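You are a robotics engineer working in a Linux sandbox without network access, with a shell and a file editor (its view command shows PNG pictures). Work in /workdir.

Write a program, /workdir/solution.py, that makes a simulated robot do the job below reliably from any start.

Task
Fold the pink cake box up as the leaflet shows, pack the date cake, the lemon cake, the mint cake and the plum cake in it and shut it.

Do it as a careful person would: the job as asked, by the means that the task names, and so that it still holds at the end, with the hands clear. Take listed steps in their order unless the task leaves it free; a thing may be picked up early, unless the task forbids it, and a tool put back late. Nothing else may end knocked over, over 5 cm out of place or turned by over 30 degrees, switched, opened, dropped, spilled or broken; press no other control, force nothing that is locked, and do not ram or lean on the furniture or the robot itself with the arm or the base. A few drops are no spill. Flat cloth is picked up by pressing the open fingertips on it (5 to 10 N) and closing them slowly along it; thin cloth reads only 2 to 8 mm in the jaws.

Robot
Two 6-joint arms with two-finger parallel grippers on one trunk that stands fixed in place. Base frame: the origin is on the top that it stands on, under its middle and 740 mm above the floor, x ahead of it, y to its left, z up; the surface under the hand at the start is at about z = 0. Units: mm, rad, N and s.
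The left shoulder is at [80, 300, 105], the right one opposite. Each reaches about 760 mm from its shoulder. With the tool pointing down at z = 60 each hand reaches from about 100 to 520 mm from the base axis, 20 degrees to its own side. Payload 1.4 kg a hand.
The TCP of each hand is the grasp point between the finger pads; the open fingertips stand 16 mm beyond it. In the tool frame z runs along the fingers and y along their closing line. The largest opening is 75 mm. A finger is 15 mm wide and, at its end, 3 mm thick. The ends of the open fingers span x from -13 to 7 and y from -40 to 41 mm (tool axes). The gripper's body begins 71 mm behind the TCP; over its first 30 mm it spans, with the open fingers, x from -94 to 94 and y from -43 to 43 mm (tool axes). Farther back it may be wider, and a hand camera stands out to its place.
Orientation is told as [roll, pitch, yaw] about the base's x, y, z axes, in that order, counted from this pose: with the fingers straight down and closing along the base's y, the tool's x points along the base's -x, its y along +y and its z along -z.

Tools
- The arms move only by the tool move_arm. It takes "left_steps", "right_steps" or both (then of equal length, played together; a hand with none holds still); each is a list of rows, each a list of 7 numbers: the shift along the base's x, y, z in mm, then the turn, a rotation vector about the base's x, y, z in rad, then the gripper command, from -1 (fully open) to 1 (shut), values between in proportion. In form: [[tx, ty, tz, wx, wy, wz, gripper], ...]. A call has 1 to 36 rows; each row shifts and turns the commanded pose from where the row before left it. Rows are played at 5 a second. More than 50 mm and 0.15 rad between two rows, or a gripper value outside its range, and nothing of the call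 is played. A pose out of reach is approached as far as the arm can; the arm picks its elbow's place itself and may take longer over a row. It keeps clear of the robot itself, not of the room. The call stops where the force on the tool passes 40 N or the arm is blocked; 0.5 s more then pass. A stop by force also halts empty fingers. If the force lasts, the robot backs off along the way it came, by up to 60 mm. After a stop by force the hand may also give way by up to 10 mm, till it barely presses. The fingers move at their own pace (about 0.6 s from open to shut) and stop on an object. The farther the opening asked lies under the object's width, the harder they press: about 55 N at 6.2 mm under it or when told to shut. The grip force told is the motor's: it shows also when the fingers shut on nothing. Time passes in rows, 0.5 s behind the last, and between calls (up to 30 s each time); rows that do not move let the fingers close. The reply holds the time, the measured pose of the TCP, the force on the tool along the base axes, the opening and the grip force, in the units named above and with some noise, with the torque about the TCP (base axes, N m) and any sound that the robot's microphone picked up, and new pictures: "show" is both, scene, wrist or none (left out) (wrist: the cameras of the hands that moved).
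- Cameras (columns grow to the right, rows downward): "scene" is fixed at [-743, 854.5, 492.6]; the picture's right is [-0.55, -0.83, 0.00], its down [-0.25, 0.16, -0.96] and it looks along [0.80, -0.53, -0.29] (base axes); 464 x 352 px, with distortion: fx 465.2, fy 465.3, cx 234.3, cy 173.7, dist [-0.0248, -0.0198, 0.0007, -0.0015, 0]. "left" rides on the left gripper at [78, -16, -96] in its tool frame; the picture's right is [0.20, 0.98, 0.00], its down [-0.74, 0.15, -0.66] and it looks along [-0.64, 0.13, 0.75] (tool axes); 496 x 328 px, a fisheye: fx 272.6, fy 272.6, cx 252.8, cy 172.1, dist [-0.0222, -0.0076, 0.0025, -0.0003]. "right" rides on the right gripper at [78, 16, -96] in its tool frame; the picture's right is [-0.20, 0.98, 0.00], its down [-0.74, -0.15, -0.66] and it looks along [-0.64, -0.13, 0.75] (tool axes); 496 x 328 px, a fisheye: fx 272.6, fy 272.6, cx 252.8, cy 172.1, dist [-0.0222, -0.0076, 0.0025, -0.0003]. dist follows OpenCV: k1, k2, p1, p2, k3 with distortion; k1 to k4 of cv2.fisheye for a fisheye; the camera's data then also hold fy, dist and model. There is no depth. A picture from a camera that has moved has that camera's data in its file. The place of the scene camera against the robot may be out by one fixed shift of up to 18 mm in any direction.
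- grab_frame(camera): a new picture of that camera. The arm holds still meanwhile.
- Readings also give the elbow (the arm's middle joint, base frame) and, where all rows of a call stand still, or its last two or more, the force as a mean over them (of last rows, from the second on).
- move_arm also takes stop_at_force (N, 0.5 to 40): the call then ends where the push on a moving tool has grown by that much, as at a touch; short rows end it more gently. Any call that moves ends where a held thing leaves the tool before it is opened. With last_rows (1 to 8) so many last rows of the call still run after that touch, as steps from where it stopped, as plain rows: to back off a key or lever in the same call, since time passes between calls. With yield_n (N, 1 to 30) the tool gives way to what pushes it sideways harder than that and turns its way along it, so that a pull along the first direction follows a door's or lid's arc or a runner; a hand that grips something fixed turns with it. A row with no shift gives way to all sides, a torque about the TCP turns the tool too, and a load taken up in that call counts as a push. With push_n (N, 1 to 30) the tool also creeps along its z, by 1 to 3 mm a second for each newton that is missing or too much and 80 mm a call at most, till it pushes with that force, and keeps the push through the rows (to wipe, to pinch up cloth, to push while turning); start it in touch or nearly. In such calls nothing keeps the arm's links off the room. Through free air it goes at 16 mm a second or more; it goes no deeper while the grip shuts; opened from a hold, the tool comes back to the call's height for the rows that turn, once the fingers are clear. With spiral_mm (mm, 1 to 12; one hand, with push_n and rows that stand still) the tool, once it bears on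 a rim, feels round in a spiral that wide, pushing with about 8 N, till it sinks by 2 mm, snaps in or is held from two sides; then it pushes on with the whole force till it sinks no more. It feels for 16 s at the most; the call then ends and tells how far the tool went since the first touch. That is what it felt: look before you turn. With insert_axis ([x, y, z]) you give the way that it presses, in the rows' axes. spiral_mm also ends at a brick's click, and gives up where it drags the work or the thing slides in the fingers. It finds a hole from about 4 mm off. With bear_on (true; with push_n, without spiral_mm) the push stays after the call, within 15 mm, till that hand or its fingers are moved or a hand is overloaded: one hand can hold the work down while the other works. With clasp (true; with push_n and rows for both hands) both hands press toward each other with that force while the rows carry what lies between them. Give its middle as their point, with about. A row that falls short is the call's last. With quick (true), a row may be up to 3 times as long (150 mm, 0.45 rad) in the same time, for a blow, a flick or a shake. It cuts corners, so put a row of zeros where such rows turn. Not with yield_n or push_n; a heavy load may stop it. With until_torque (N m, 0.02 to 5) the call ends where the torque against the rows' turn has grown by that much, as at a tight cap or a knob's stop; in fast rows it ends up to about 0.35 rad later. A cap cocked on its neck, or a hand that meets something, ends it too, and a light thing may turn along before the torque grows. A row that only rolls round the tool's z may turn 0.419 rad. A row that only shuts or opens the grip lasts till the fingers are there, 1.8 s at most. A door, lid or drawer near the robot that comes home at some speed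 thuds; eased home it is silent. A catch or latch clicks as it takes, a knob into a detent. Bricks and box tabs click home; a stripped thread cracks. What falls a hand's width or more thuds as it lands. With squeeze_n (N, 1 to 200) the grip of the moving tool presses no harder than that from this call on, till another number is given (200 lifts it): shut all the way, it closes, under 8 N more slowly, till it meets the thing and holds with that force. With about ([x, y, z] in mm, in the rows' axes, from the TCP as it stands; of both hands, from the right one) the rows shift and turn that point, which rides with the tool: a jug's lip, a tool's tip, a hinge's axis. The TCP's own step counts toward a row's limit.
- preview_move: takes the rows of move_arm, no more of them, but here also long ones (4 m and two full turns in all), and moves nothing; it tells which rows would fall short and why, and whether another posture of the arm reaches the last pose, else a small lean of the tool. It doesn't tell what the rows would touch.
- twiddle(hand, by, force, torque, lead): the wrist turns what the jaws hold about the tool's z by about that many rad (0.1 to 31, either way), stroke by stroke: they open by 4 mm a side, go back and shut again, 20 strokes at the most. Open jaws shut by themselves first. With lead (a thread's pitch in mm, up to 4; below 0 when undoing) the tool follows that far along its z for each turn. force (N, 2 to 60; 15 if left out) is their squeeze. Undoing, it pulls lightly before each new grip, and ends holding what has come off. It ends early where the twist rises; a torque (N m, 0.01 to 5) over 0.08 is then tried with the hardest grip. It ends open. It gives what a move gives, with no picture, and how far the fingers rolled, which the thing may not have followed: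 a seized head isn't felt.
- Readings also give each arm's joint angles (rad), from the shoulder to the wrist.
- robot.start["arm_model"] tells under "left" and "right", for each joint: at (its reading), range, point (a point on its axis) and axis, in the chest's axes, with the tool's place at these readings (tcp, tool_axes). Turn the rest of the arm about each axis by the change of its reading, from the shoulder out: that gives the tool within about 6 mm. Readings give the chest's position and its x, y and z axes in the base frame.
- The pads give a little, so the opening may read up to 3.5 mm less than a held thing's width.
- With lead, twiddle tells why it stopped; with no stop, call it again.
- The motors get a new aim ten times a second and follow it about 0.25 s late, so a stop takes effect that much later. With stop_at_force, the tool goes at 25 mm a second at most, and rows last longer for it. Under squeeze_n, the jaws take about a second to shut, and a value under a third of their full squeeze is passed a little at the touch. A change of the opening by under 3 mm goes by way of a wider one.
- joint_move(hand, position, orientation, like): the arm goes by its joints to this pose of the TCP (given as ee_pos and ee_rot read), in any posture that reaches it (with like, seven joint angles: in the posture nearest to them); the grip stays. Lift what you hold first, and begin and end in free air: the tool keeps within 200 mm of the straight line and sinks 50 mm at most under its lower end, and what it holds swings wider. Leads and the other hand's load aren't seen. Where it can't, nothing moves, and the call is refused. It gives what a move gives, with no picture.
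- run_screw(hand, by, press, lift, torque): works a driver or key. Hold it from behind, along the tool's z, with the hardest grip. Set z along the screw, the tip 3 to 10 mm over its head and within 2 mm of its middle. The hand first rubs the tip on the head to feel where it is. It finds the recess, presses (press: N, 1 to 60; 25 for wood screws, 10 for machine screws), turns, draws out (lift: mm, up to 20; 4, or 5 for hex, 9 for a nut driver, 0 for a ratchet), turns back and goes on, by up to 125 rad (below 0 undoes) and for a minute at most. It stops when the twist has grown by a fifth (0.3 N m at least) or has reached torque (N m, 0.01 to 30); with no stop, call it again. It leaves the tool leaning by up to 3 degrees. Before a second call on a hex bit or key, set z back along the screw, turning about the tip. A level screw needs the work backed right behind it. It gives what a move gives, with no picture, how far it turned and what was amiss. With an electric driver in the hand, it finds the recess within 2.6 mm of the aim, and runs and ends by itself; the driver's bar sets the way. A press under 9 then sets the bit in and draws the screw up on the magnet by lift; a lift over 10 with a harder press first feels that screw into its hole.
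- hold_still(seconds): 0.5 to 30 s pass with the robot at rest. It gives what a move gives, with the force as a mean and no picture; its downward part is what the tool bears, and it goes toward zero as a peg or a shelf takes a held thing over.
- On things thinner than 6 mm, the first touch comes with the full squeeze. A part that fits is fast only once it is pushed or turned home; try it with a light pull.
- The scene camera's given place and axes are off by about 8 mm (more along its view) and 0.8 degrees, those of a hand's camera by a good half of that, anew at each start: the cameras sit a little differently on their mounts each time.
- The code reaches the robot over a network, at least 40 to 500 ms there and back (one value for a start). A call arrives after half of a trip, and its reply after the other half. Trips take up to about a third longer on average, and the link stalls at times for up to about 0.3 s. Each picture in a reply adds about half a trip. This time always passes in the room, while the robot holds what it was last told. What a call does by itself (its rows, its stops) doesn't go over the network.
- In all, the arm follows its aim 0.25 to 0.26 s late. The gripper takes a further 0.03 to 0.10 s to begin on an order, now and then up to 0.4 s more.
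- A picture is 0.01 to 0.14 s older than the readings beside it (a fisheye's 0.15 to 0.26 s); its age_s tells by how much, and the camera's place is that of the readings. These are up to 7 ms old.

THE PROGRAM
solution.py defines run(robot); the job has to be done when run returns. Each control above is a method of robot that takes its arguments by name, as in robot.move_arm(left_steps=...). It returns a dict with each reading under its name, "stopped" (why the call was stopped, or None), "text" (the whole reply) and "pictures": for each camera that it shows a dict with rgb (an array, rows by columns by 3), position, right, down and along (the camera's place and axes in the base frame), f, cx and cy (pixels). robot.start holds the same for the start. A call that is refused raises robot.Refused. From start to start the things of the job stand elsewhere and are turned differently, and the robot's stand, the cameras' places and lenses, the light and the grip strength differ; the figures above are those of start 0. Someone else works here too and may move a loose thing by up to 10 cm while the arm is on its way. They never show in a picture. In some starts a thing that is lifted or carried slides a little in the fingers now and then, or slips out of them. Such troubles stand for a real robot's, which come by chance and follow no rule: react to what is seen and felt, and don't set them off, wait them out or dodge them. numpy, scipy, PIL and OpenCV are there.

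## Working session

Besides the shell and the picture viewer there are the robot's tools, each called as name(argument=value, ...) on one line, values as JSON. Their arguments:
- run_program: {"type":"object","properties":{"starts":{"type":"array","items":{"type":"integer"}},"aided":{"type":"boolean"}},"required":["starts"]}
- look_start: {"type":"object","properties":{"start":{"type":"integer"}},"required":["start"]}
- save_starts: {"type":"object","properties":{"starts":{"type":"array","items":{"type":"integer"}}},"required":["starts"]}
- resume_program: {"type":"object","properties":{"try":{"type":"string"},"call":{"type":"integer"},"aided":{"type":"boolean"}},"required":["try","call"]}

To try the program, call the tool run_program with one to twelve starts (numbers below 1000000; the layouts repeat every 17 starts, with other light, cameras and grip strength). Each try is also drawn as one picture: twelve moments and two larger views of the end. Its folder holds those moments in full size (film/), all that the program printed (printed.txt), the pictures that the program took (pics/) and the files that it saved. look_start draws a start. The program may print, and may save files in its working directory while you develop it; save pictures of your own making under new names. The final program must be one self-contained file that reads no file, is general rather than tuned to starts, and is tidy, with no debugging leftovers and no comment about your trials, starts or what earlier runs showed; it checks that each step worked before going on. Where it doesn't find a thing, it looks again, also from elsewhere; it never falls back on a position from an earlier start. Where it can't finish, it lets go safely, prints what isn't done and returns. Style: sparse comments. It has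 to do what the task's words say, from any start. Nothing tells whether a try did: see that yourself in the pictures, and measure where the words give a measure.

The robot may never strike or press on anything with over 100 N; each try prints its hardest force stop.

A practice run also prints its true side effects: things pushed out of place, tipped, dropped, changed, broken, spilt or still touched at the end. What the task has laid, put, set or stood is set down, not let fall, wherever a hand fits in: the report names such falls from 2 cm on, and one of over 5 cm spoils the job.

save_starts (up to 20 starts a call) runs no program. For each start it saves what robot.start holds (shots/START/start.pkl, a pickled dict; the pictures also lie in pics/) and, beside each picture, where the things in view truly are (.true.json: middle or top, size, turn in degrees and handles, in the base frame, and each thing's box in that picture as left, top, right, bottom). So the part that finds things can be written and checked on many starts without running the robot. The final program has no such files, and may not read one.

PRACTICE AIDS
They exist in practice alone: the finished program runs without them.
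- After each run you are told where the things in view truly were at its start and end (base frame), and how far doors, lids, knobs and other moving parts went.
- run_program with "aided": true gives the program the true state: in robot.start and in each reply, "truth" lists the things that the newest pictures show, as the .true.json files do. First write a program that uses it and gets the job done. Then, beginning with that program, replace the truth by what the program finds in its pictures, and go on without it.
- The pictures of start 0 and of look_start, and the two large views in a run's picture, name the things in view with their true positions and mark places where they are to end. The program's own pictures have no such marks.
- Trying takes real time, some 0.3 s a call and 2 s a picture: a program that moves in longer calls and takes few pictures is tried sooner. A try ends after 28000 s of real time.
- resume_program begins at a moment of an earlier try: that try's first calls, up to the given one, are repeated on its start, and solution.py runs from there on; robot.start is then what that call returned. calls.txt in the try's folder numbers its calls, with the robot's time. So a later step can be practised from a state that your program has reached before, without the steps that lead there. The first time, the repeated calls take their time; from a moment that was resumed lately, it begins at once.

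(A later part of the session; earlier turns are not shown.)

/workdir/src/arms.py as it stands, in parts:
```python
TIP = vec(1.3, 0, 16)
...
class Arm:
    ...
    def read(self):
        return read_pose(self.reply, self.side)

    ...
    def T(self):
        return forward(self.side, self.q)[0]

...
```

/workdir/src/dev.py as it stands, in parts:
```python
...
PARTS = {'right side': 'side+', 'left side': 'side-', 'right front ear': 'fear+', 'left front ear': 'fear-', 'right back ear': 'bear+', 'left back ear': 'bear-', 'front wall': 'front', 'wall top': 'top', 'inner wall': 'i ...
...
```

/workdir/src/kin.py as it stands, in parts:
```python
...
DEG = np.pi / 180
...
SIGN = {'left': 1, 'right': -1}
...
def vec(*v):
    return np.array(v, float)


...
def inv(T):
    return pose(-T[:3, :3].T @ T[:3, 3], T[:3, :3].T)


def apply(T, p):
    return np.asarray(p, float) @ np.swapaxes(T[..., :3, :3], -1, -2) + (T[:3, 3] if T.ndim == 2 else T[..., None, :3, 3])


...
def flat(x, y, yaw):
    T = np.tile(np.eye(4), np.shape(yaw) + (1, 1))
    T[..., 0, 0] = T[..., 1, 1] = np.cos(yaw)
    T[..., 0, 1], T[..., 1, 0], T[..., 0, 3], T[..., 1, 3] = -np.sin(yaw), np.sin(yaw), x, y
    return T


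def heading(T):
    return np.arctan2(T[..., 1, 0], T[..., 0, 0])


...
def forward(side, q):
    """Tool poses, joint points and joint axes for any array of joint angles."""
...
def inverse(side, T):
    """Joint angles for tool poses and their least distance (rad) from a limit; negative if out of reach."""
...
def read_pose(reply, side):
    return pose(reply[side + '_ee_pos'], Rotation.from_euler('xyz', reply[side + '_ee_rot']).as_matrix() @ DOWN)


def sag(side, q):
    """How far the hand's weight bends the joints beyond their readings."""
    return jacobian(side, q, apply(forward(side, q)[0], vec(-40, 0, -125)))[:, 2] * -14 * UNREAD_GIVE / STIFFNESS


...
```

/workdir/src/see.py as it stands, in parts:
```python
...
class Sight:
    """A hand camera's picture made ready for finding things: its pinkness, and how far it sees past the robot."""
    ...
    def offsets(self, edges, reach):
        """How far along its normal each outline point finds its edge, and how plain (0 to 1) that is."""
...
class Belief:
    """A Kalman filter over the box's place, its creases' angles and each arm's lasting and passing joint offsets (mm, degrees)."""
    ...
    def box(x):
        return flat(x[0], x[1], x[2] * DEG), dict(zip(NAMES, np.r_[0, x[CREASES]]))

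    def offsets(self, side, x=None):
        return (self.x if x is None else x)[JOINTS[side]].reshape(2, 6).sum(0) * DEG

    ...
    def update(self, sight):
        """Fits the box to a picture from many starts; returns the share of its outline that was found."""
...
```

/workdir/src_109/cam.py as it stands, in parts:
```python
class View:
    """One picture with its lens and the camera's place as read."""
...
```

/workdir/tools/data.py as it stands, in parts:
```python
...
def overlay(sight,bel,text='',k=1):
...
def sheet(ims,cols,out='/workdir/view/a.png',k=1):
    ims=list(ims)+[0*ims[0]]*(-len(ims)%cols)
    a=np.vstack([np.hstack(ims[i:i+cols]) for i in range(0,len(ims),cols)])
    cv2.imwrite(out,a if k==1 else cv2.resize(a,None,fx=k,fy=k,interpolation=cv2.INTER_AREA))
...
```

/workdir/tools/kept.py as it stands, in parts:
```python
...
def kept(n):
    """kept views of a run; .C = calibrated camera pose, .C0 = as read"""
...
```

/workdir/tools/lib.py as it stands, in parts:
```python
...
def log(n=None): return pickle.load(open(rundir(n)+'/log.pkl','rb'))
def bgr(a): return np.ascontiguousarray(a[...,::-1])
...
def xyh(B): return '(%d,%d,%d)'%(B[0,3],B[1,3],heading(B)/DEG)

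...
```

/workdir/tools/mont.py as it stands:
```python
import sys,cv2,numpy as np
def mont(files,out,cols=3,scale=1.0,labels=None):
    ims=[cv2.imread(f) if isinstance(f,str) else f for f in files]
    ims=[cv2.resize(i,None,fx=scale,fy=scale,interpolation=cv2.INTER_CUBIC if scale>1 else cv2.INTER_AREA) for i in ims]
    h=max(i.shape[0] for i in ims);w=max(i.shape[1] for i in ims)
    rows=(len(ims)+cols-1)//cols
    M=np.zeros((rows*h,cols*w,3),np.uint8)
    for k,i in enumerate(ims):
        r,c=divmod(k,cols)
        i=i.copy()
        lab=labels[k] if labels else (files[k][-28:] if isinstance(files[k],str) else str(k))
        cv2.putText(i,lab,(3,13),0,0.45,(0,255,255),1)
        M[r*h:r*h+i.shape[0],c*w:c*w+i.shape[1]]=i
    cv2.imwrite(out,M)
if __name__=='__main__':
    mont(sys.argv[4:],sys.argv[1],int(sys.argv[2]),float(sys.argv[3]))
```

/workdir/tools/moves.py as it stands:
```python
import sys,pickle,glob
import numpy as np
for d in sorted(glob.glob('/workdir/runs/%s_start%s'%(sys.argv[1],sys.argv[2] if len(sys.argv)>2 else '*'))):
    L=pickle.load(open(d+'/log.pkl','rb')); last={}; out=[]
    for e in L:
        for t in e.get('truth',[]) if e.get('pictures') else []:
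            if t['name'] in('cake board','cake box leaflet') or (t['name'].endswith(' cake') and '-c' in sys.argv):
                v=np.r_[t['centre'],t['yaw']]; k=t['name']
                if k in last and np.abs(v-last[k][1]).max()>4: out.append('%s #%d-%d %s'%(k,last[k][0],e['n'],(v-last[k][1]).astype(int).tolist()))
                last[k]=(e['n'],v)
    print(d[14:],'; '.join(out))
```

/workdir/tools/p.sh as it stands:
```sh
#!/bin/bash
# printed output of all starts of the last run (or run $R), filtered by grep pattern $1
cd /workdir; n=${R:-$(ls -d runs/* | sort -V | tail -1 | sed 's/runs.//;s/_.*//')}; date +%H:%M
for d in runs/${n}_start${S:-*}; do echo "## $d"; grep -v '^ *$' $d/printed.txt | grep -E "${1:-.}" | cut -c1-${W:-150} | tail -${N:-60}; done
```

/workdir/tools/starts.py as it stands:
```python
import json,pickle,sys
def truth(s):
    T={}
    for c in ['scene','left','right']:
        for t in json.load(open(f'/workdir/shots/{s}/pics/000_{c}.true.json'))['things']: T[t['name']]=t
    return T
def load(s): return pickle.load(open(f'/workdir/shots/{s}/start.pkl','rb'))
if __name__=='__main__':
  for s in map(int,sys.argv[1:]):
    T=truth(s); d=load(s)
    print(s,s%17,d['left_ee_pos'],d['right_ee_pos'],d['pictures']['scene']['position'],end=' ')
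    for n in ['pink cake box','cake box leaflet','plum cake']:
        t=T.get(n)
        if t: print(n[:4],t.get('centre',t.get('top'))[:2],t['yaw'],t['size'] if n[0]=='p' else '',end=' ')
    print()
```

View /workdir/runs/110_start1/film.png

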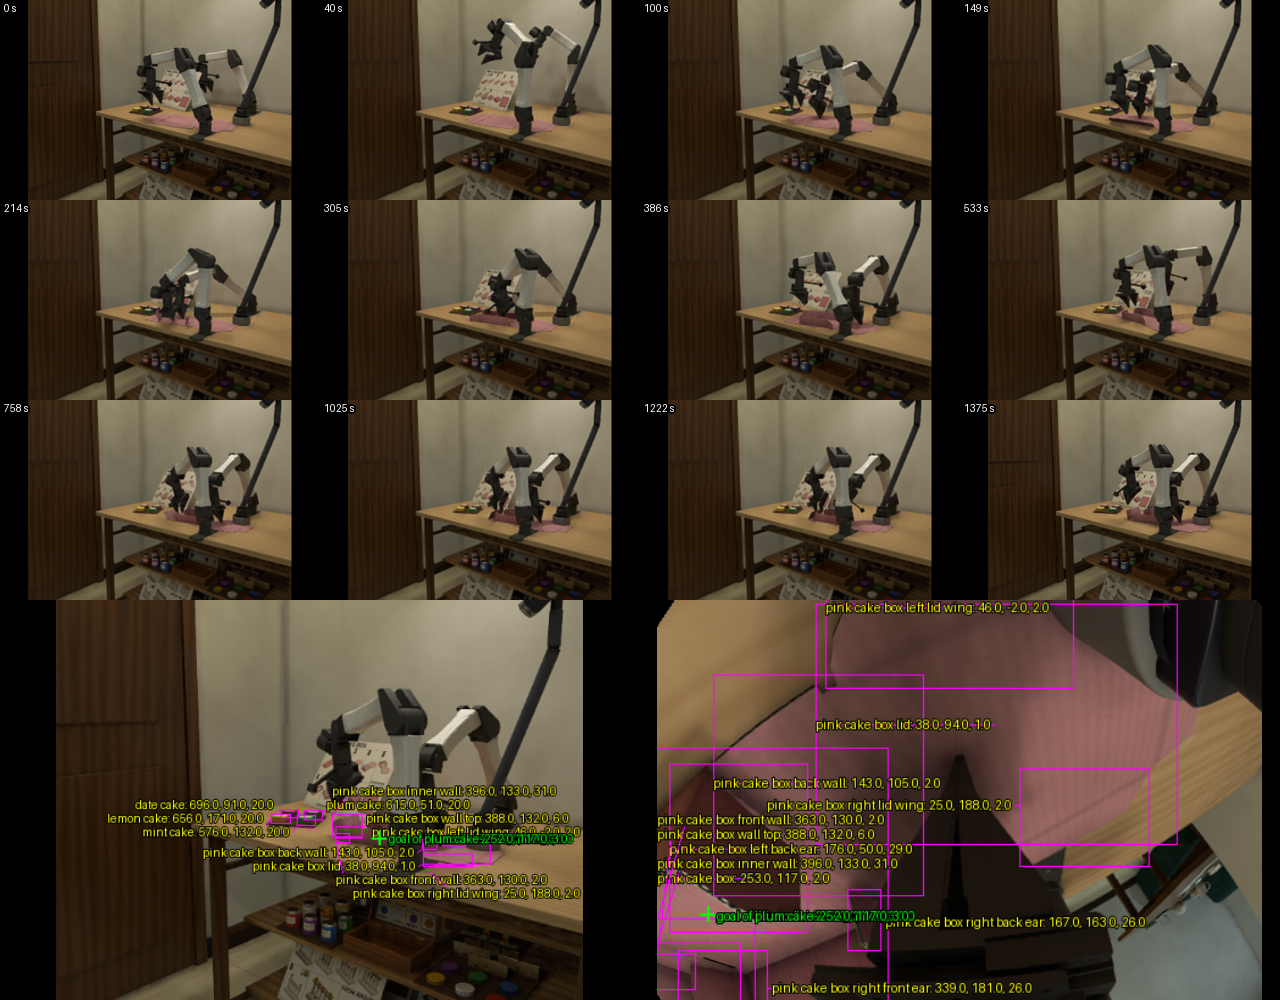

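```bash
cd /workdir && python3 tools/moves.py 110 1 -c; cat tools/data.py; cat src/see.py
```

```text
110_start1 date cake #185-188 [8, -6, 0, 4]; lemon cake #185-188 [0, -7, 0, 5]; mint cake #185-188 [3, -14, 0, 4]; plum cake #185-188 [8, -12, 0, 4]; date cake #188-190 [9, -14, 0, 11]; lemon cake #188-190 [-5, -20, 0, 10]; mint cake #188-190 [0, -35, 0, 10]; plum cake #188-190 [16, -30, 0, 10]; date cake #214-219 [5, -1, 0, 1]; plum cake #214-219 [5, -3, 0, 2]
PARTS = {'right side': 'side+', 'left side': 'side-', 'right front ear': 'fear+', 'left front ear': 'fear-', 'right back ear': 'bear+', 'left back ear': 'bear-', 'front wall': 'front', 'wall top': 'top', 'inner wall': 'inner', 'back wall': 'back', 'lid': 'lid', 'right lid wing': 'wing+', 'left lid wing': 'wing-', 'lid flap': 'tuck'}
def shots(runs):
    out=[]
    for n in runs:
        try: L=log(n)
        except Exception: continue
        start=int(rundir(n).split('start')[1]); known={}; B=None
        m=re.search(r"d\.resume\((\d+), '([^']+)'\)",open(rundir(n)+'/solution.py').read().split('def main')[-1])
        if m:
            try:
                k=pickle.loads(pickle.load(open(rundir(int(m[1]))+'/marks.pkl','rb'))[m[2]]); known={('tuck' if 'flap' in a else a):b for a,b in k['known'].items()}; B=k['B']
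            except Exception as e: known=None
        if known is None: continue
        last=None
        for r in L:
            fresh=set()
            if 'left_ee_pos' in r: last=r
            for t in r.get('truth',[]) if r.get('pictures') else []:
                if t['name']=='pink cake box': B=flat(*t['centre'][:2],(t['yaw']-90)*DEG); fresh.add('base'); tilt=t.get('tilt',0)
                elif 'now' in t: k=PARTS[t['name'][14:]]; known[k]=t['now']; fresh.add(k)
            for c,p in (r.get('pictures') or {}).items():
                if c!='scene' and B is not None and last:
                    out.append(dict(run=n,n=r['n'],start=start,side=c,pic=p,r=last,B=B,angles={k:known.get(k,0.0) for k in PANELS},fresh=fresh))
    return out
def overlay(sight,bel,text='',k=1):
    im=bgr(sight.view.rgb).astype(float); im*=120/np.median(im.max(-1)); m=cv2.resize(sight.range,im.shape[1::-1],interpolation=cv2.INTER_NEAREST)<900; im[m]+=(35,10,0); im=np.clip(im,0,255).astype(np.uint8)
    if k!=1: im=cv2.resize(im,None,fx=k,fy=k,interpolation=cv2.INTER_CUBIC)
    e=Edges(sight,forward(sight.side,sight.q+bel.offsets(sight.side))[0]@sight.seat,*bel.box(bel.x))
    if len(e.p):
      miss,plain=sight.offsets(e,3); sup=plain*np.exp(-.5*(miss/1.5)**2)>.4
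      for uv,s,g in zip(e.uv,e.sure,sup):
        col=((0,255,0) if g else (0,0,255)) if s else ((255,255,0) if g else (255,0,0))
        cv2.circle(im,tuple(int(x) for x in np.round(((uv+.5)*k-.5)*8)),9,col,-1,cv2.LINE_AA,3)
    for i,t in enumerate(text.split('\n')): cv2.putText(im,t,(3,im.shape[0]-8-14*i),0,0.42,(0,255,255),1)
    return im
def sheet(ims,cols,out='/workdir/view/a.png',k=1):
    ims=list(ims)+[0*ims[0]]*(-len(ims)%cols)
    a=np.vstack([np.hstack(ims[i:i+cols]) for i in range(0,len(ims),cols)])
    cv2.imwrite(out,a if k==1 else cv2.resize(a,None,fx=k,fy=k,interpolation=cv2.INTER_AREA))
def sight_of(s,bel):
    v=View(s['pic']); side=s['side']; q=inverse(side,v.T@inv(M[side]))[0]; q=q+sag(side,q); o=OTHER[side]
    C=forward(side,q+bel.offsets(side))[0]@seat[side]
    balls=np.vstack([np.c_[spheres(o,inverse(o,read_pose(s['r'],o))[0]+bel.offsets(o),s['r'][o+'_opening']),RADII],STAND_BALLS]); balls[:,:3]=apply(inv(C),balls[:,:3])
    return Sight(v,side,q,seat[side],s['r'][side+'_opening'],balls)


NAMES = list(PANELS)
CARRIES = np.eye(len(NAMES), dtype=bool)
for _k, _name in enumerate(NAMES[1:], 1):
    CARRIES[:, _k] |= CARRIES[:, NAMES.index(PANELS[_name][0])]
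BORDERS = np.array([np.resize(ConvexHull(outline).equations, (8, 3)) for *_, outline in PANELS.values()])
HINGE_POINTS = np.array([(*point, CARD / 2, 1) for _, point, _, _ in PANELS.values()])
HINGE_AXES = np.array([(out[1], -out[0], 0, 0) for _, _, out, _ in PANELS.values()], float)


def outline_samples(step=7):
    """Points along the panels' outlines: panel, place, outward direction and the panel that joins there (-1 at a cut edge)."""
    rows = []
    for k, (*_, outline) in enumerate(PANELS.values()):
        hull = ConvexHull(outline)
        for (a, b), normal in zip(hull.points[hull.simplices], hull.equations[:, :2]):
            n = int(norm(b - a) / step) + 1
            for p in a + (np.arange(n)[:, None] + 0.5) / n * (b - a):
                gaps = (BORDERS @ vec(*p + 0.5 * normal, 1)).max(-1)
                tab = 4 * (p[0] > 185 and 29 < abs(p[1]) < 61)
                rows.append((k, (p[0] + tab, p[1], 0), (*normal, 0), gaps.argmin() if gaps.min() < 0 else -1))
    return [np.array(column) for column in zip(*rows)]


OWNER, SPOT, OUTWARD, JOINED = outline_samples()


def crossings(frames, eye, points, margin):
    """For each panel, how far (mm) behind each point the line of sight passes through it; nan if it does not."""
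    R, origin = frames[:, :3, :3], frames[:, None, :3, 3]
    c, d = (eye - origin) @ R, (points - eye) @ R
    t = (CARD / 2 - c[..., 2]) / (d[..., 2] + 1e-9)
    slant = np.minimum(np.abs((d[..., :2] / (d[..., 2:] + 1e-9)) @ BORDERS[..., :2].transpose(0, 2, 1)), 12)
    gap = (c + t[..., None] * d)[..., :2] @ BORDERS[..., :2].transpose(0, 2, 1) + BORDERS[:, None, :, 2] - margin * slant
    return np.where((gap.max(-1) < margin) & (t > 0), (t - 1) * norm(points - eye), np.nan)


class Edges:
    """The outline points that a camera at pose C can see."""

    def __init__(self, sight, C, B, angles):
        self.frames = B @ np.array(list(panel_frames(angles).values())[1:])
        R, origin, eye, cut = self.frames[OWNER, :3, :3], self.frames[OWNER, :3, 3], C[:3, 3], JOINED < 0
        up, out = R[:, :, 2], dot(R, OUTWARD[:, None])
        inner = (dot(eye - origin, up) > CARD / 2)[:, None]
        p = dot(R, SPOT[:, None]) + origin + inner * CARD * (up - ~cut[:, None] * out / 2)
        across = (1 - 2 * inner) * CARD * up
        uv, ahead, beyond, under = sight.view.project(np.array([p, p + np.cross(up, out), p + out, p + across]), C)
        normal, bare = (ahead - uv)[:, ::-1] * (1, -1), cut & (dot(eye - p, out) > 0) & (p[:, 2] > 7)
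        normal *= (np.sign(dot(normal, np.where(bare[:, None], under, beyond) - uv)) / (norm(normal) + 1e-9))[:, None]
        broad, strip = dot(normal, beyond - uv) > 0.12, bare & (dot(normal, under - uv) > 1.8)
        fold = dot(up, self.frames[JOINED, :3, 2]) < 0.8
        keep = np.flatnonzero(sight.shows(uv, norm(p - eye)) & (broad | strip) & (cut | fold))
        other = np.arange(len(NAMES))[:, None] != OWNER
        keep = keep[~((crossings(self.frames, eye, (p - 2.5 * out * ~strip[:, None])[keep], 1.2) < -0.5) & other[:, keep]).any(0)]
        past = p + np.where(strip[:, None], 1.7 * across, 3.5 * out)
        backed = ((crossings(self.frames, eye, past[keep], 0.8) > -9) & other[:, keep]).any(0)
        near, far = backed | broad[keep], keep[backed & strip[keep]]
        self.sure = np.r_[(~backed | strip[keep])[near], strip[far]]
        near = keep[near]
        self.owner, self.weight = OWNER[np.r_[near, far]], np.minimum(norm(ahead - uv), 1)[np.r_[near, far]]
        self.p, self.uv, self.normal = np.r_[p[near], (p + across)[far]], np.r_[uv[near], under[far]], np.r_[normal[near], -normal[far]]


# A finger's outline in the tool's frame, y counted from its pad: the edges that the camera sees, then its root and rail
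FINGER = np.array([(5.8, 0, 16), (6.6, 2.6, 16), (6.6, 7.4, -11.3), (6.8, 22.2, -47), (-59.7, 2.9, -45), (-4, -0.7, 16), (7, 24, -59), (-70, 24, -60), (-70, 2, -60)])
RAIL = np.array([(-27, y, -63) for y in range(-90, 91, 30)] + [(-27, y, -110) for y in range(90, -91, -30)], float)


def finger_outlines(opening):
    return [(FINGER + Y * opening / 2) * (1, f, 1) for f in (1, -1)]


def camera_seat(views, mount):
    """Where a hand's camera truly sits, told by its open fingers."""
    grey = cv2.GaussianBlur(np.mean([view.rgb.mean(-1) for view in views], 0).astype(np.float32), (0, 0), 0.8)
    lines = [(F[k], F[k + 1], f, n) for F, f in zip(finger_outlines(WIDE), (1, -1)) for k, n in ((0, 3), (1, 9), (2, 8), (4, 8))]
    p = np.vstack([np.linspace(a, b, n + 2)[1:-1] for a, b, _, n in lines])
    along = np.vstack([np.tile(f * unit(b - a), (n, 1)) for a, b, f, n in lines])
    normal = (views[0].project(p + along, mount) - views[0].project(p, mount))[:, ::-1] * (1, -1)

    def contrast(x, width):
        uv = views[0].project(p + x[:, None, :3] + np.cross(x[:, None, 3:], p), mount)
        outer, inner = (sample(grey, uv + s * (1.5 + 5 * width) * normal / norm(normal)[:, None]) for s in (1, -1))
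        return np.tanh((outer - inner) / grey.mean() * 1.5).mean(-1) - 15 * dot(x[:, 3:], x[:, 3:])

    x = climb(contrast, np.zeros(6), (5, 4, 7, 0.006, 0.006, 0.006), 10, 2000, 30)[0]
    return inv(pose(x[:3], rot(x[3:]))) @ mount


class Sight:
    """A hand camera's picture made ready for finding things: its pinkness, and how far it sees past the robot."""

    def __init__(self, view, side, q, seat, opening, balls):
        self.view, self.side, self.q, self.seat = view, side, q, seat
        self.rgb = cv2.GaussianBlur(view.rgb.astype(np.float32), (0, 0), 1.0)
        self.pink = np.log(self.rgb + 6) @ np.float32([1, -1.6, 0.6])
        rays = view.rays(np.stack(np.meshgrid(np.arange(2, view.w + 2, 4), np.arange(2, view.h + 2, 4)), -1))
        ahead = rays @ balls[:, :3].T
        hit = (ahead > 0) & (dot(balls[:, :3], balls[:, :3]) - ahead ** 2 < (balls[:, 3] + 3) ** 2)
        self.range = np.where(hit, ahead - balls[:, 3], 1e4).min(-1).astype(np.float32)
        for points in *finger_outlines(opening), RAIL:
            hull = cv2.convexHull(np.round(view.project(points, seat) / 4 - 0.5).astype(np.int32))
            cv2.polylines(cv2.fillConvexPoly(self.range, hull, 0), [hull], True, 0, 2)

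    def shows(self, uv, distance):
        u, v = np.moveaxis(np.clip(uv, 0, (self.view.w - 1, self.view.h - 1)).astype(int) // 4, -1, 0)
        return self.view.inside(uv, 4) & (self.range[v, u] > distance)

    def offsets(self, edges, reach):
        """How far along its normal each outline point finds its edge, and how plain (0 to 1) that is."""
        steps = np.arange(-reach - 3, reach + 4.0)
        line = edges.uv[:, None] + steps[:, None] * edges.normal[:, None]
        aside = edges.normal[:, None, ::-1] * (1.5, -1.5)
        level = sum(sample(self.pink, line + s * aside) for s in (-1, 0, 1)) / 3
        drop = (level[:, :-4] + level[:, 1:-3] - level[:, 3:-1] - level[:, 4:]) / 2
        drop = np.where(edges.sure[:, None], drop, np.abs(drop))
        peak = (drop[:, 1:-1] >= np.maximum(drop[:, :-2], drop[:, 2:])) & self.shows(line[:, 3:-3], 1)
        plain = peak * np.clip((drop[:, 1:-1] - 0.04) / 0.08, 0, 1)
        i, k = np.arange(len(line)), ((plain + peak * drop[:, 1:-1]) / (1 + (steps[3:-3] / reach) ** 2)).argmax(1)
        a, b, c = drop[i, k], drop[i, k + 1], drop[i, k + 2]
        return steps[k + 3] + np.clip(0.5 * (c - a) / np.maximum(2 * b - a - c, 1e-4), -1, 1), plain[i, k]


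CREASES = slice(3, 2 + len(NAMES))
JOINTS = {side: slice(CREASES.stop + 12 * i, CREASES.stop + 12 * (i + 1)) for i, side in enumerate(SIGN)}
FOUND = 0.62
JOINT_OFFSET, JOINT_PLAY = vec(0.7, 1.4, 1.4, 2.2, 1.8, 1.8), vec(0.2, 0.12, 0.15, 0.25, 0.25, 0.3)


class Belief:
    """A Kalman filter over the box's place, its creases' angles and each arm's lasting and passing joint offsets (mm, degrees)."""

    def __init__(self):
        self.x = np.zeros(JOINTS['right'].stop)
        self.P = np.diag(np.r_[40, 40, 10, np.full(len(NAMES) - 1, 0.3), np.tile(np.r_[JOINT_OFFSET, JOINT_PLAY], 2)] ** 2)
        self.postures, self.fixed, self.suspects = dict.fromkeys(SIGN, np.zeros(6)), set(NAMES), []

    @staticmethod
    def box(x):
        return flat(x[0], x[1], x[2] * DEG), dict(zip(NAMES, np.r_[0, x[CREASES]]))

    def offsets(self, side, x=None):
        return (self.x if x is None else x)[JOINTS[side]].reshape(2, 6).sum(0) * DEG

    def doubt(self, name):
        return np.sqrt(np.diag(self.P)[2 + NAMES.index(name)])

    def expect(self, name, angle, doubt):
        (self.fixed.add if doubt < 1 else self.fixed.discard)(name)
        k = 2 + NAMES.index(name)
        self.P[k] = self.P[:, k] = 0
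        self.x[k], self.P[k, k] = angle, doubt ** 2

    def stir(self, shift, B=None, creases=0.0):
        self.P[:3, :3] += np.diag(vec(shift, shift, shift / 3) ** 2)
        self.P[CREASES, CREASES] += np.diag([(creases * (name not in self.fixed)) ** 2 for name in NAMES[1:]])
        if B is not None:
            self.x[:3] = B[0, 3], B[1, 3], heading(B) / DEG

    def suspect(self, B=None, **angles):
        """Notes another state that the next pictures are to be tried against."""
        B, angles = self.box(self.x)[0] if B is None else B, dict(self.box(self.x)[1], **angles)
        self.suspects.append([B[0, 3], B[1, 3], self.x[2] + wrap(heading(B) - self.x[2] * DEG) / DEG, *(angles[name] for name in NAMES[1:])])

    def moved(self, side, q):
        play = np.arange(len(self.x))[JOINTS[side]][6:]
        fade = np.ones(len(self.x))
        fade[play] = 0.7 * np.exp(-norm(q - self.postures[side]))
        self.x, self.P, self.postures[side] = self.x * fade, self.P * fade * fade[:, None], q
        self.P[play, play] += (1 - fade[play] ** 2) * JOINT_PLAY ** 2

    def slopes(self, sight, x):
        """The edges in view, and how they move across the picture with each part of the state."""
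        T, points, axes = forward(sight.side, sight.q + self.offsets(sight.side, x))
        edges = Edges(sight, T @ sight.seat, *self.box(x))
        slope = dot(sight.view.project(edges.p + 0.1 * np.eye(3)[:, None], T @ sight.seat) - edges.uv, edges.normal).T / 0.1
        points = np.vstack([dot(edges.frames, HINGE_POINTS[:, None])[:, :3], points])
        axes = np.vstack([Z, dot(edges.frames, HINGE_AXES[:, None])[1:, :3], -axes])
        swing = (np.cross(edges.p, slope) @ axes.T + slope @ np.cross(points, axes).T) * DEG
        J = np.zeros((len(slope), len(x)))
        J[:, :CREASES.stop] = np.hstack([slope[:, :2], swing[:, :-6] * CARRIES.T[edges.owner]])
        J[:, JOINTS[sight.side]] = np.tile(swing[:, -6:], 2)
        return edges, J

    def haze(self, sight, names, P=None):
        """The doubt about the hand's place over the box and about the named creases; under 1 is good enough."""
        P = self.P if P is None else P
        tip, J = apply(forward(sight.side, sight.q)[0], TIP), np.zeros((3, len(self.x)))
        J[:, :3] = -np.column_stack([X, Y, np.cross(Z, tip - self.x[:3]) * DEG])
        J[:, JOINTS[sight.side]] = np.tile(jacobian(sight.side, sight.q, tip)[:, :3].T * DEG, 2)
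        return np.sqrt(max([np.trace(J @ P @ J.T) / 16] + [np.diag(P)[2 + NAMES.index(name)] / 16 for name in names]))

    def promise(self, sight, names):
        edges, J = self.slopes(sight, self.x)
        return self.haze(sight, names, np.linalg.inv(np.linalg.inv(self.P) + J.T @ (J * 0.2 * (edges.weight * edges.sure)[:, None])))

    def refine(self, sight, x, firmness, reaches):
        """Gauss-Newton from x: the state, its information, its score and the share of the sure outline that was found."""
        for reach in reaches:
            edges, J = self.slopes(sight, x)
            if len(J) < 4 or x[CREASES].max() > 140:
                return x, firmness, -99.0, 0.0
            miss, plain = sight.offsets(edges, reach)
            step = np.zeros(len(x))
            for scale in reach, reach / 2, reach / 3:
                w = plain * edges.weight * np.where(edges.sure, 0.5, 0.12) / (1 + ((miss - J @ step) / max(scale, 1.5)) ** 2) ** 2
                H = J.T @ (J * w[:, None]) + firmness
                step = np.linalg.solve(H, J.T @ (w * miss) - firmness @ (x - self.x))
            x = x + step
        found = plain * np.exp(-0.5 * (miss / 1.5) ** 2)
        score = np.where(edges.sure, 1.7 * found - 0.7, 0.6 * found - 0.15) @ edges.weight - (x - self.x) @ firmness @ (x - self.x) / 3
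        return x, H, score, (found * edges.sure) @ edges.weight / (edges.sure @ edges.weight + 4)

    def update(self, sight):
        """Fits the box to a picture from many starts; returns the share of its outline that was found."""
        self.moved(sight.side, sight.q)
        firmness, doubt, rng = np.linalg.inv(self.P), np.sqrt(np.diag(self.P)), np.random.default_rng(0)
        fits = [self.refine(sight, np.r_[x, self.x[len(x):]], firmness, (20, 10, 5, 3)) for x in [self.x, *self.suspects]]
        for _ in range(1 + (doubt[CREASES].max() > 5)):
            starts = np.tile(max(fits, key=lambda fit: fit[2])[0], (int(min(4 + doubt[0] ** 2 / 12, 150)), 1))
            starts[:, :3] = self.x[:3] + rng.normal(size=(len(starts), 3)) * (doubt[:3] + (3, 3, 1))
            fits += [self.refine(sight, x, firmness, (30, 20, 10, 5, 3)) for x in starts]
            for k in np.flatnonzero(doubt[CREASES] > 5) + CREASES.start:
                best = max(fits, key=lambda fit: fit[2])[0]
                for angle in np.arange(max(self.x[k] - 3 * doubt[k], min(self.x[k] - 10, 0)), min(self.x[k] + 3 * doubt[k], 130), 9):
                    fits.append(self.refine(sight, np.r_[best[:k], angle, best[k + 1:]], firmness, (10, 5, 3)))
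        scores = np.array([fit[2] for fit in fits])
        x, H, _, share = self.refine(sight, fits[scores.argmax()][0], firmness, (3, 3))
        if share >= FOUND:
            rivals = np.average([(fit[0] - x) ** 2 for fit in fits], 0, np.exp((scores - scores.max()) / 1.2))
            self.x, self.P = x, np.linalg.inv(H) + np.diag(rivals * (np.arange(len(x)) < CREASES.stop))
        return share
```

```bash
cd /workdir && for d in runs/110_* runs/109_start1[1-4]; do echo $d $(stat -c '%y' $d/solution.py $d/log.pkl $d/film.png $(ls $d/pics/*.png | sed -n '4p;$p') | cut -c12-19); done; sleep 5
```

```text
runs/110_start0 05:40:19 06:32:54 00:00:00 00:00:00 00:00:00
runs/110_start1 05:40:20 06:16:56 00:00:00 00:00:00 00:00:00
runs/110_start5 05:40:18 06:16:54 00:00:00 00:00:00 00:00:00
runs/110_start7 05:40:19 06:19:31 00:00:00 00:00:00 00:00:00
runs/109_start11 05:26:47 05:28:59 00:00:00 00:00:00 00:00:00
runs/109_start12 05:27:10 05:29:08 00:00:00 00:00:00 00:00:00
runs/109_start13 05:27:13 05:29:04 00:00:00 00:00:00 00:00:00
runs/109_start14 05:27:13 05:29:09 00:00:00 00:00:00 00:00:00
```

```bash
sleep 5; ps aux | sort -k3 -n -r | head -5 | cut -c1-150; nproc
```

```text
root      4719  0.2  0.0      0     0 ?        I    Dec22   1:02 [kdamond.0]
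root         1  0.2  0.3  67436 14280 ?        S<Ll Dec22   1:32 /process_api --firecracker-init --addr 0.0.0.0:2024 --max-ws-buffer-size 32768 --bloc
root     13045  0.0  0.0      0     0 ?        I    06:33   0:00 [kworker/u8:2]
root     13044  0.0  0.0      0     0 ?        I    06:33   0:00 [kworker/u8:1-ext4-rsv-conversion]
2
```

```bash
cd /workdir && cat > tools/v.py <<'E'
"""v.py run start n1 n2 ... : pictures with the posterior overlay (n+'p': prior, n+'r': raw)"""
import sys
exec(open('/workdir/tools/kept.py').read())
def entries(run,start): return {r['n']:r for r in log((run,start)) if r.get('pictures')}
def sight_at(r):
    k=r['keep']; v=View.__new__(View); v.__dict__.update(k['view'])
    s=Sight(v,k['side'],k['q'],k['seat'],75,np.array([[0,0,-500.,1]])); s.range=k['range']; return s
def belief_at(r,which='post'):
    b=Belief(); b.__dict__.update(pickle.loads(r['keep'][which])); return b
if __name__=='__main__' and len(sys.argv)>3:
    E=entries(int(sys.argv[1]),int(sys.argv[2])); ims=[]
    for a in sys.argv[3:]:
        r=E[int(a.strip('pr'))]
        if 'keep' in r and 'post' in r['keep'] and a[-1]!='r': ims.append(overlay(sight_at(r),belief_at(r,'prior' if a[-1]=='p' else 'post'),a))
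        else:
            im=bgr(list(r['pictures'].values())[0]['rgb']).astype(float); im=cv2.resize(np.clip(im*150/np.percentile(im.max(-1),70),0,255).astype(np.uint8),(496,328)); cv2.putText(im,a,(3,320),0,.42,(0,255,255),1); ims.append(im)
    ims=[cv2.resize(i,(496,328)) for i in ims]
    sheet(ims,min(len(ims),3 if len(ims)!=4 else 2),k=float(os.environ.get('K',1)))
E
python3 tools/v.py 110 0 456 458 460 473r 477r 481r
```

```text
(no output)
```

View /workdir/view/a.png

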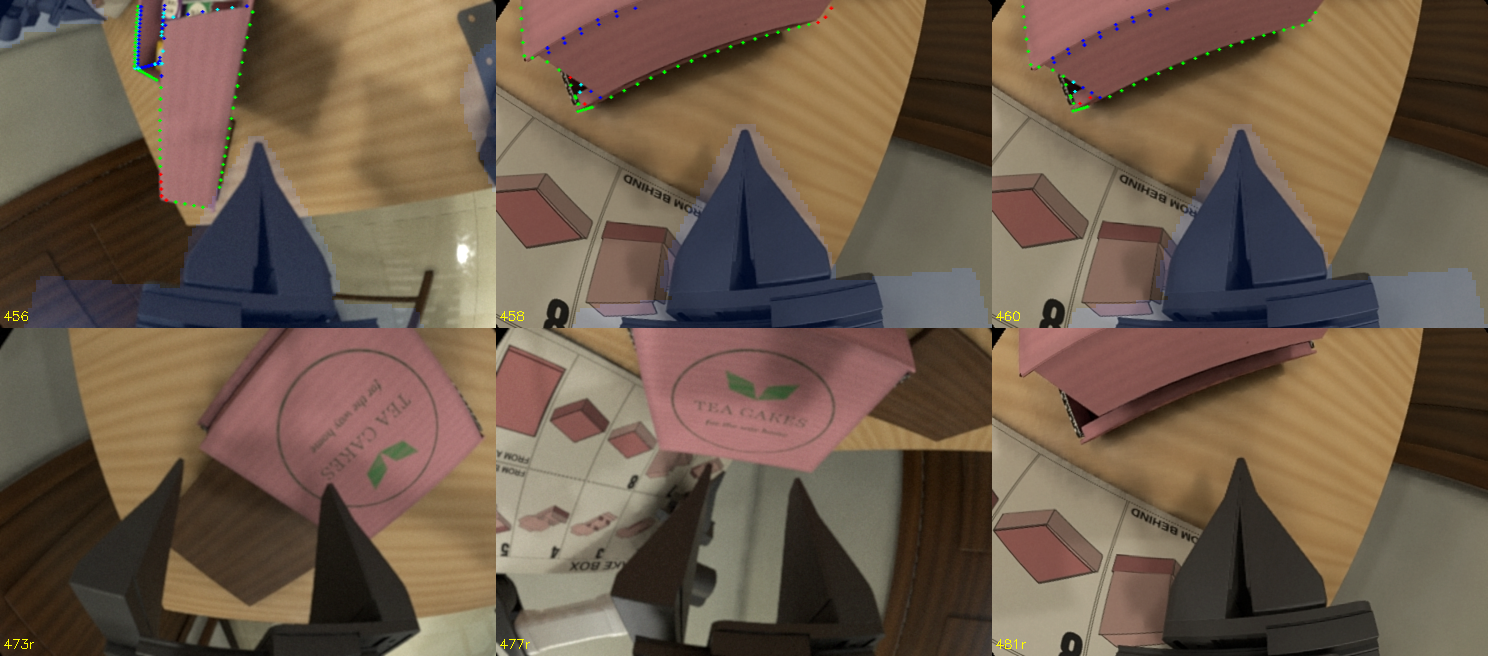

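```bash
cd /workdir && cat > tools/tr.py <<'E'
"""tr.py run start a b : readings between calls a and b, fingertips in the believed box frame"""
import sys
exec(open('/workdir/tools/kept.py').read())
np.set_printoptions(precision=0,suppress=True)
L=log((int(sys.argv[1]),int(sys.argv[2]))); a,b=int(sys.argv[3]),int(sys.argv[4]); bel=Belief(); names=sys.argv[5:]
I=lambda v:'('+','.join('%.0f'%x for x in v)+')'
for r in L:
    if 'keep' in r and 'post' in r['keep']: bel.__dict__.update(pickle.loads(r['keep']['post']))
    if not a<=r['n']<=b: continue
    B,ang=bel.box(bel.x)
    if r['call']=='grab_frame':
        k={PARTS[t['name'][14:]]:t['now'] for t in r.get('truth',[]) if 'now' in t}
        print(r['n'],'pic',r['kw']['camera'][0],xyh(B),*['%s %.0f/%.0f'%(n,k.get(n,np.nan),ang[n]) for n in names]); continue
    o=[]
    for h in SIGN:
        if h+'_steps' in r['kw'] or r['call']=='hold_still' or 'B' in os.environ:
            q=inverse(h,read_pose(r,h))[0]; T=forward(h,q+sag(h,q)+bel.offsets(h))[0]
            o+=[h[0],len(r['kw'].get(h+'_steps',[])),I(apply(inv(B)@T,TIP)),'F',I(-B[:3,:3].T@r[h+'_ft_force']),'o%.0f'%r[h+'_opening']]
    print(r['n'],r['call'][:4],*o,(r['stopped'] or '')[:60],'click'*('click' in r['text']))
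E
python3 tools/tr.py 110 0 455 498 back lid tuck wing+ wing- bear+ bear-; echo; python3 tools/tr.py 110 7 440 461 back lid tuck wing+ wing- bear+ bear-
```

```text
455 move l 14 (-258,-4,168) F (-0,-1,-1) o0  
456 pic l (392,65,-46) back nan/42 lid 9/8 tuck 76/79 wing+ 82/83 wing- 102/103 bear+ nan/93 bear- nan/95
457 move l 35 (-3,-1,85) F (-0,-1,-2) o0  
458 pic r (398,65,-45) back 91/92 lid 66/67 tuck 76/74 wing+ 87/83 wing- 102/103 bear+ nan/93 bear- nan/95
459 move l 2 (-6,-5,80) F (1,0,-2) o0  
460 pic r (397,65,-45) back 91/92 lid 70/70 tuck 76/75 wing+ 87/83 wing- 102/103 bear+ nan/93 bear- nan/95
461 move r 15 (67,-12,52) F (-1,-0,-1) o0  
462 move l 3 (-8,-4,64) F (-0,-1,-9) o0  
463 move r 4 (125,-11,84) F (2,4,1) o0  
464 move l 2 (-8,-4,63) F (1,-1,-13) o0  
465 hold l 0 (-7,-4,62) F (2,-0,-13) o0 r 0 (126,-10,85) F (1,1,0) o0  
466 move l 7 (-8,-5,121) F (1,-0,2) o0  
467 move l 4 (-10,-8,130) F (-1,-0,1) o0  
468 move r 4 (106,-14,89) F (-2,-3,-1) o0  
469 move l 9 (-101,51,135) F (-2,-0,-1) o0  
470 move r 8 (-47,-179,131) F (-0,-2,-1) o0  
471 hold l 0 (-103,51,135) F (-2,-0,-1) o0 r 0 (-48,-180,130) F (0,-2,-1) o0  
472 move l 12 (27,47,125) F (3,2,2) o75  
473 pic l (394,69,-46) back nan/86 lid 81/81 tuck 91/77 wing+ 88/83 wing- 102/103 bear+ 89/93 bear- nan/95
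474 move l 12 (-94,44,137) F (-1,0,0) o75  
475 move r 9 (135,-8,84) F (3,4,1) o0  
476 move l 6 (-59,-1,122) F (-2,-0,-2) o48  
477 pic l (392,69,-46) back 86/86 lid 81/81 tuck 91/77 wing+ 88/83 wing- 102/103 bear+ 89/93 bear- 89/95
478 move l 6 (-12,2,68) F (4,0,-0) o0  
479 pic r (397,68,-46) back 88/90 lid 81/79 tuck 93/78 wing+ 88/83 wing- 102/103 bear+ 89/93 bear- 89/95
480 move l 2 (-11,-1,91) F (-1,-0,1) o0  
481 pic r (399,66,-46) back 84/84 lid 70/71 tuck 77/80 wing+ 88/83 wing- 102/103 bear+ 89/93 bear- 89/95
482 move r 15 (64,-7,56) F (-1,-2,-1) o0  
483 move l 3 (-11,-1,88) F (4,1,-9) o0  
484 move r 4 (123,-6,85) F (2,3,2) o0  
485 move l 2 (-17,-2,65) F (3,0,-8) o0  
486 hold l 0 (-15,-2,64) F (4,-0,-9) o0 r 0 (124,-6,85) F (2,2,1) o0  
487 move l 7 (-11,-0,137) F (1,-0,2) o0  
488 move l 4 (-13,5,146) F (-0,1,1) o0  
489 move r 4 (124,-5,95) F (2,2,2) o0  
490 move l 5 (-170,-30,89) F (-1,-1,1) o0  
491 move r 8 (-50,-176,134) F (0,-1,-1) o0  
492 hold l 0 (-171,-31,89) F (-1,0,-0) o0 r 0 (-51,-177,133) F (0,-2,-0) o0  
493 move l 10 (62,33,171) F (3,1,2) o75  
494 pic l (405,64,-43) back nan/89 lid 60/53 tuck 62/68 wing+ 88/83 wing- 102/103 bear+ nan/93 bear- 89/95
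495 move l 6 (-25,-22,177) F (-0,1,0) o75  
496 pic l (405,64,-43) back 63/89 lid 58/53 tuck 62/68 wing+ 88/83 wing- 102/103 bear+ 89/93 bear- 89/95
497 move l 2 (-34,41,163) F (2,1,-1) o75  
498 pic l (412,72,-45) back 58/63 lid 63/61 tuck 76/74 wing+ 88/83 wing- 102/103 bear+ 89/93 bear- 89/95

440 pic r (414,44,20) back nan/44 lid 11/10 tuck 74/73 wing+ nan/97 wing- 90/90 bear+ nan/89 bear- nan/96
441 move r 19 (-104,40,156) F (3,2,2) o0  
442 pic r (414,43,20) back nan/44 lid 11/10 tuck 74/73 wing+ 94/98 wing- 90/89 bear+ nan/88 bear- nan/96
443 move r 19 (-257,2,172) F (-0,-2,-1) o0  
444 move r 30 (-1,-1,85) F (2,1,-1) o0  
445 pic l (414,39,20) back nan/92 lid 68/67 tuck 74/74 wing+ 94/100 wing- 90/89 bear+ nan/88 bear- nan/96
446 move r 2 (-1,4,78) F (-1,0,-1) o0  
447 pic l (414,41,20) back 90/91 lid 72/71 tuck 74/75 wing+ 94/101 wing- 90/89 bear+ nan/88 bear- nan/96
448 move l 1 (124,11,44) F (0,-0,0) o0  
449 move l 15 (65,15,53) F (-2,-0,-1) o0  
450 move r 3 (-2,2,59) F (2,0,-5) o0  
451 move l 4 (128,13,50) F (-1,1,1) o0  
452 move r 2 (-2,3,47) F (1,0,-6) o0  
453 hold l 0 (129,14,44) F (-2,0,-1) o0 r 0 (-2,3,48) F (-0,-0,-6) o0  
454 move r 7 (-1,-1,121) F (4,2,2) o0  
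455 move l 4 (116,20,64) F (-2,1,-1) o0  
456 move r 4 (-18,-8,127) F (-3,-2,-2) o0  
457 move l 12 (70,250,137) F (-3,1,-1) o0  
458 move r 7 (-188,1,135) F (-2,-2,-1) o0  
459 hold l 0 (69,251,137) F (-2,1,-1) o0 r 0 (-189,2,135) F (-2,-1,-0) o0  
460 move r 16 (83,-39,155) F (5,-1,2) o75  
461 pic r (408,41,20) back nan/85 lid 95/92 tuck 85/75 wing+ 94/101 wing- 90/89 bear+ nan/88 bear- nan/96
```

```bash
cd /workdir && cat > tools/ck.py <<'E'
"""ck.py run start: true cake places in the true box frame whenever they change"""
import sys
exec(open('/workdir/tools/lib.py').read())
for s in sys.argv[2:]:
  last={}; B=None
  for r in log((int(sys.argv[1]),int(s))):
    T={t['name']:t for t in r.get('truth',[])} if r.get('pictures') else {}
    if 'pink cake box' in T: t=T['pink cake box']; B=flat(*t['centre'][:2],(t['yaw']-90)*DEG)
    for k,t in T.items():
        if k.endswith(' cake') and B is not None:
            p=apply(inv(B),vec(*t['centre'])); v=np.r_[p,(t['yaw']-heading(B)/DEG+45)%90-45]
            if np.abs(p[:2]).max()<90 and p[2]<45 and np.abs(v-last.get(k,0)).max()>2.5: print(s,'#%d'%r['n'],k[:-5],v.round().astype(int),t.get('tilt',''),end='; '); last[k]=v
  print()
E
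python3 tools/ck.py 110 0 5 7; S=7 N=900 W=150 tools/p.sh | sed -n '/DONE fold_back/,/DONE pack 4/p' | sed 's/{.*//'
```

```text
0 #418 lemon [34 38 14  0] 0; 0 #428 date [-35  38  14   0] 0; 0 #438 mint [-32 -28  14   0] 0; 0 #448 plum [ 33 -34  14   1] 0; 0 #453 lemon [34 53 14  0] 0; 0 #473 lemon [37 53 14 -2] 0; 0 #508 lemon [40 52 14 -3] 0; 0 #512 date [-32  40  14   1] 0; 0 #523 plum [ 34 -46  14   5] 0; 0 #529 lemon [37 49 14 -5] 0; 0 #529 mint [-35 -29  14   0] 0; 0 #529 plum [ 30 -48  14   4] 0; 0 #531 date [-29  40  14   0] 0; 0 #531 mint [-32 -29  14   1] 0; 0 #535 lemon [38 53 14 -2] 0; 0 #535 plum [ 34 -45  14   6] 0; 0 #540 mint [-26 -29  14   5] 0; 0 #542 lemon [35 53 14  0] 0; 0 #554 mint [-28 -23  14  10] 0; 0 #554 plum [ 34 -42  14   9] 0; 0 #571 date [-26  39  14   0] 0; 0 #571 lemon [35 49 14 -1] 0; 
5 #372 date [27 38 14  1] 0; 5 #385 date [34 33 14 -1] 0; 5 #385 plum [-35  24  14  -4] 0; 5 #405 lemon [ 29 -33  14   0] 0; 
7 #360 lemon [30 39 14  1] 0; 7 #370 date [-36  39  14   1] 0; 7 #416 mint [ 26 -30  14   0] 0; 7 #436 plum [-40 -30  14   0] 0; 
DONE fold_back back #340 t1146 cpu182 
   #343 cake lemon (564,107,61) z13  true [560. 101.   9.] -120.0 
   #343 cake mint (643,63,66) z6  true [637.  55.   9.] -116.0 
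   #343 cake plum (689,141,54) z2  true [683. 133.   9.] -128.0 
  plan logged 0s (415,41,19) left 22 9 
  carry lemon left (31,33,-0) tilt 30
   #345 cake date (614,184,-24) z4  true [605. 178.   9.] -116.0 
   #345 cake lemon (566,105,61) z6  true [560. 101.   9.] -120.0 
   #345 cake mint (641,62,65) z8  true [637.  55.   9.] -116.0 
   #345 cake plum (692,139,52) z3  true [683. 133.   9.] -128.0 
   #347 stopped in row 6 (left hand): the held thing left the tool
   #350 cake lemon (577,104,60) z9  true [571.  97.   9.] -119.0 
   #350 cake mint (644,62,64) z7  true [637.  55.   9.] -116.0 
   #350 cake plum (690,141,50) z4  true [683. 133.   9.] -128.0 
 again pack 1 #350 t1176 cpu185 
  carry lemon left (31,33,-0) tilt 30
   #352 cake date (614,185,-21) z2  true [605. 178.   9.] -116.0 
   #352 cake lemon (578,102,60) z6  true [571.  97.   9.] -119.0 
   #352 cake mint (642,62,64) z7  true [637.  55.   9.] -116.0 
   #352 cake plum (690,140,52) z3  true [683. 133.   9.] -128.0 
   #356 see l 0.75 h0.2 (408,42,19) d(7,-1,0.8) top 80(+10~0) inner 99(-9~0)
   #358 cake lemon (433,85,20) z3 in(31,33,-0) true [423.  79.  62.] -160.0 1
   #360 cake lemon (431,92,22) z10 in(32,40,2) true [424.  89.   3.] -160.0 
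   #360 cake mint (647,60,64) z5  true [637.  55.   9.] -116.0 
   #360 cake plum (691,139,54) z6  true [683. 133.   9.] -128.0 
 again pack 1 #360 t1205 cpu190 
DONE pack 1 #360 t1205 cpu190 
  carry date left (-35,33,-0) tilt 36
   #362 cake date (613,181,-24) z4  true [605. 178.   9.] -116.0 
   #362 cake mint (644,58,63) z7  true [637.  55.   9.] -116.0 
   #362 cake plum (688,137,54) z7  true [683. 133.   9.] -128.0 
   #366 see l 0.72 h0.1 (408,42,19) d(7,-1,0.7) top 80(+10~0) inner 99(-9~0)
   #368 cake date (371,62,20) z3 in(-35,33,0) true [363.  65.  68.] -162.0 1
   #370 cake lemon (433,92,21) z1 in(33,40,2) true [424.  89.   3.] -160.0 
   #372 cake lemon (434,93,20) z-4 in(34,41,0) true [424.  89.   3.] -160.0 
   #372 cake mint (642,58,67) z10  true [637.  55.   9.] -116.0 
   #374 cake lemon (431,93,20) z2 in(32,42,0) true [424.  89.   3.] -160.0 
   #374 cake mint (652,61,66) z5  true [637.  55.   9.] -116.0 
   #376 cake plum (690,137,52) z8  true [683. 133.   9.] -128.0 
   #378 cake lemon (430,91,21) z-0 in(30,41,1) true [424.  89.   3.] -160.0 
   #378 cake mint (649,59,65) z5  true [637.  55.   9.] -116.0 
   #380 cake lemon (433,91,19) z-0 in(33,39,-1) true [424.  89.   3.] -160.0 
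   #380 cake mint (649,60,65) z7  true [637.  55.   9.] -116.0 
  TROUBLE #384 the date cake is not to be seen ['pack', 'carry', 'carry', 'find_cake']
   #389 see l 0.80 h0.2 (408,42,19) d(7,-0,1.2) top 80(+10~0) inner 99(-9~0)
DONE pack 2 #389 t1274 cpu202 
  carry mint left (150,135,-30) tilt 46
   #391 cake mint (646,61,65) z6  true [637.  55.   9.] -116.0 
   #391 cake plum (693,141,54) z4  true [683. 133.   9.] -128.0 
   #395 see l 0.75 h0.6 (408,42,19) d(8,1,1.9) top 80(+10~0) inner 99(-9~0)
   #397 cake mint (507,225,-9) z0  true [502. 219.  64.] -101.0 1
   #399 cake mint (493,225,-11) z5  true [488. 224.   0.] -101.0 
   #399 cake plum (690,137,52) z8  true [683. 133.   9.] -128.0 
 again pack 3 #399 t1300 cpu204 
  carry mint left (31,-33,-0) tilt 22
   #401 cake mint (493,228,-11) z1  true [488. 224.   0.] -101.0 
   #403 stopped in row 6 (left hand): the held thing left the tool
   #406 cake mint (493,228,-9) z-2  true [488. 227.   0.] -102.0 
   #406 cake plum (688,139,55) z10  true [683. 133.   9.] -128.0 
 again pack 3 #406 t1321 cpu205 
  carry mint left (31,-33,-0) tilt 22
   #408 cake mint (495,231,-12) z-2  true [488. 227.   0.] -102.0 
   #412 see l 0.62 h1.4 (408,42,19) d(8,1,1.9) top 80(+10~0) inner 99(-9~0)
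   #414 cake mint (456,26,21) z3 in(31,-33,-0) true [445.  20.  73.] -69.0 
   #416 cake lemon (429,92,22) z7 in(30,38,1) true [424.  89.   3.] -160.0 
   #416 cake mint (449,25,20) z6 in(24,-31,-1) true [442.  22.   3.] -71.0 
   #416 cake plum (690,140,51) z4  true [683. 133.   9.] -128.0 
 again pack 3 #416 t1349 cpu209 
DONE pack 3 #416 t1349 cpu209 
  carry plum left (150,132,-31) tilt 50
   #418 cake plum (690,137,50) z3  true [683. 133.   9.] -128.0 
   #422 see l 0.75 h0.9 (408,42,19) d(6,1,1.4) top 80(+11~0) inner 99(-9~0)
   #424 cake plum (509,221,-10) z0  true [498. 218.  60.] -99.0 1
   #426 cake plum (505,216,-8) z-0  true [499. 215.   0.] -99.0 
 again pack 4 #426 t1374 cpu211 
  carry plum left (-35,-33,0) tilt 22
   #428 cake mint (456,17,26) z-3 in(30,-41,6) true [442.  22.   3.] -71.0 
   #428 cake plum (508,219,-8) z-3  true [499. 215.   0.] -99.0 
   #432 see l 0.82 h0.2 (408,42,19) d(7,1,1.2) top 80(+11~0) inner 99(-9~0)
   #434 cake plum (393,2,20) z3 in(-35,-33,0) true [383.   1.  71.] -161.0 1
   #436 cake lemon (433,95,21) z-5 in(35,41,1) true [424.  89.   3.] -160.0 
   #436 cake mint (453,26,25) z-5 in(30,-31,5) true [442.  22.   3.] -71.0 
   #436 cake plum (386,5,19) z9 in(-40,-28,-1) true [380.   1.   3.] -161.0 
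 again pack 4 #436 t1402 cpu214 
DONE pack 4 #436 t1402 cpu214 
```

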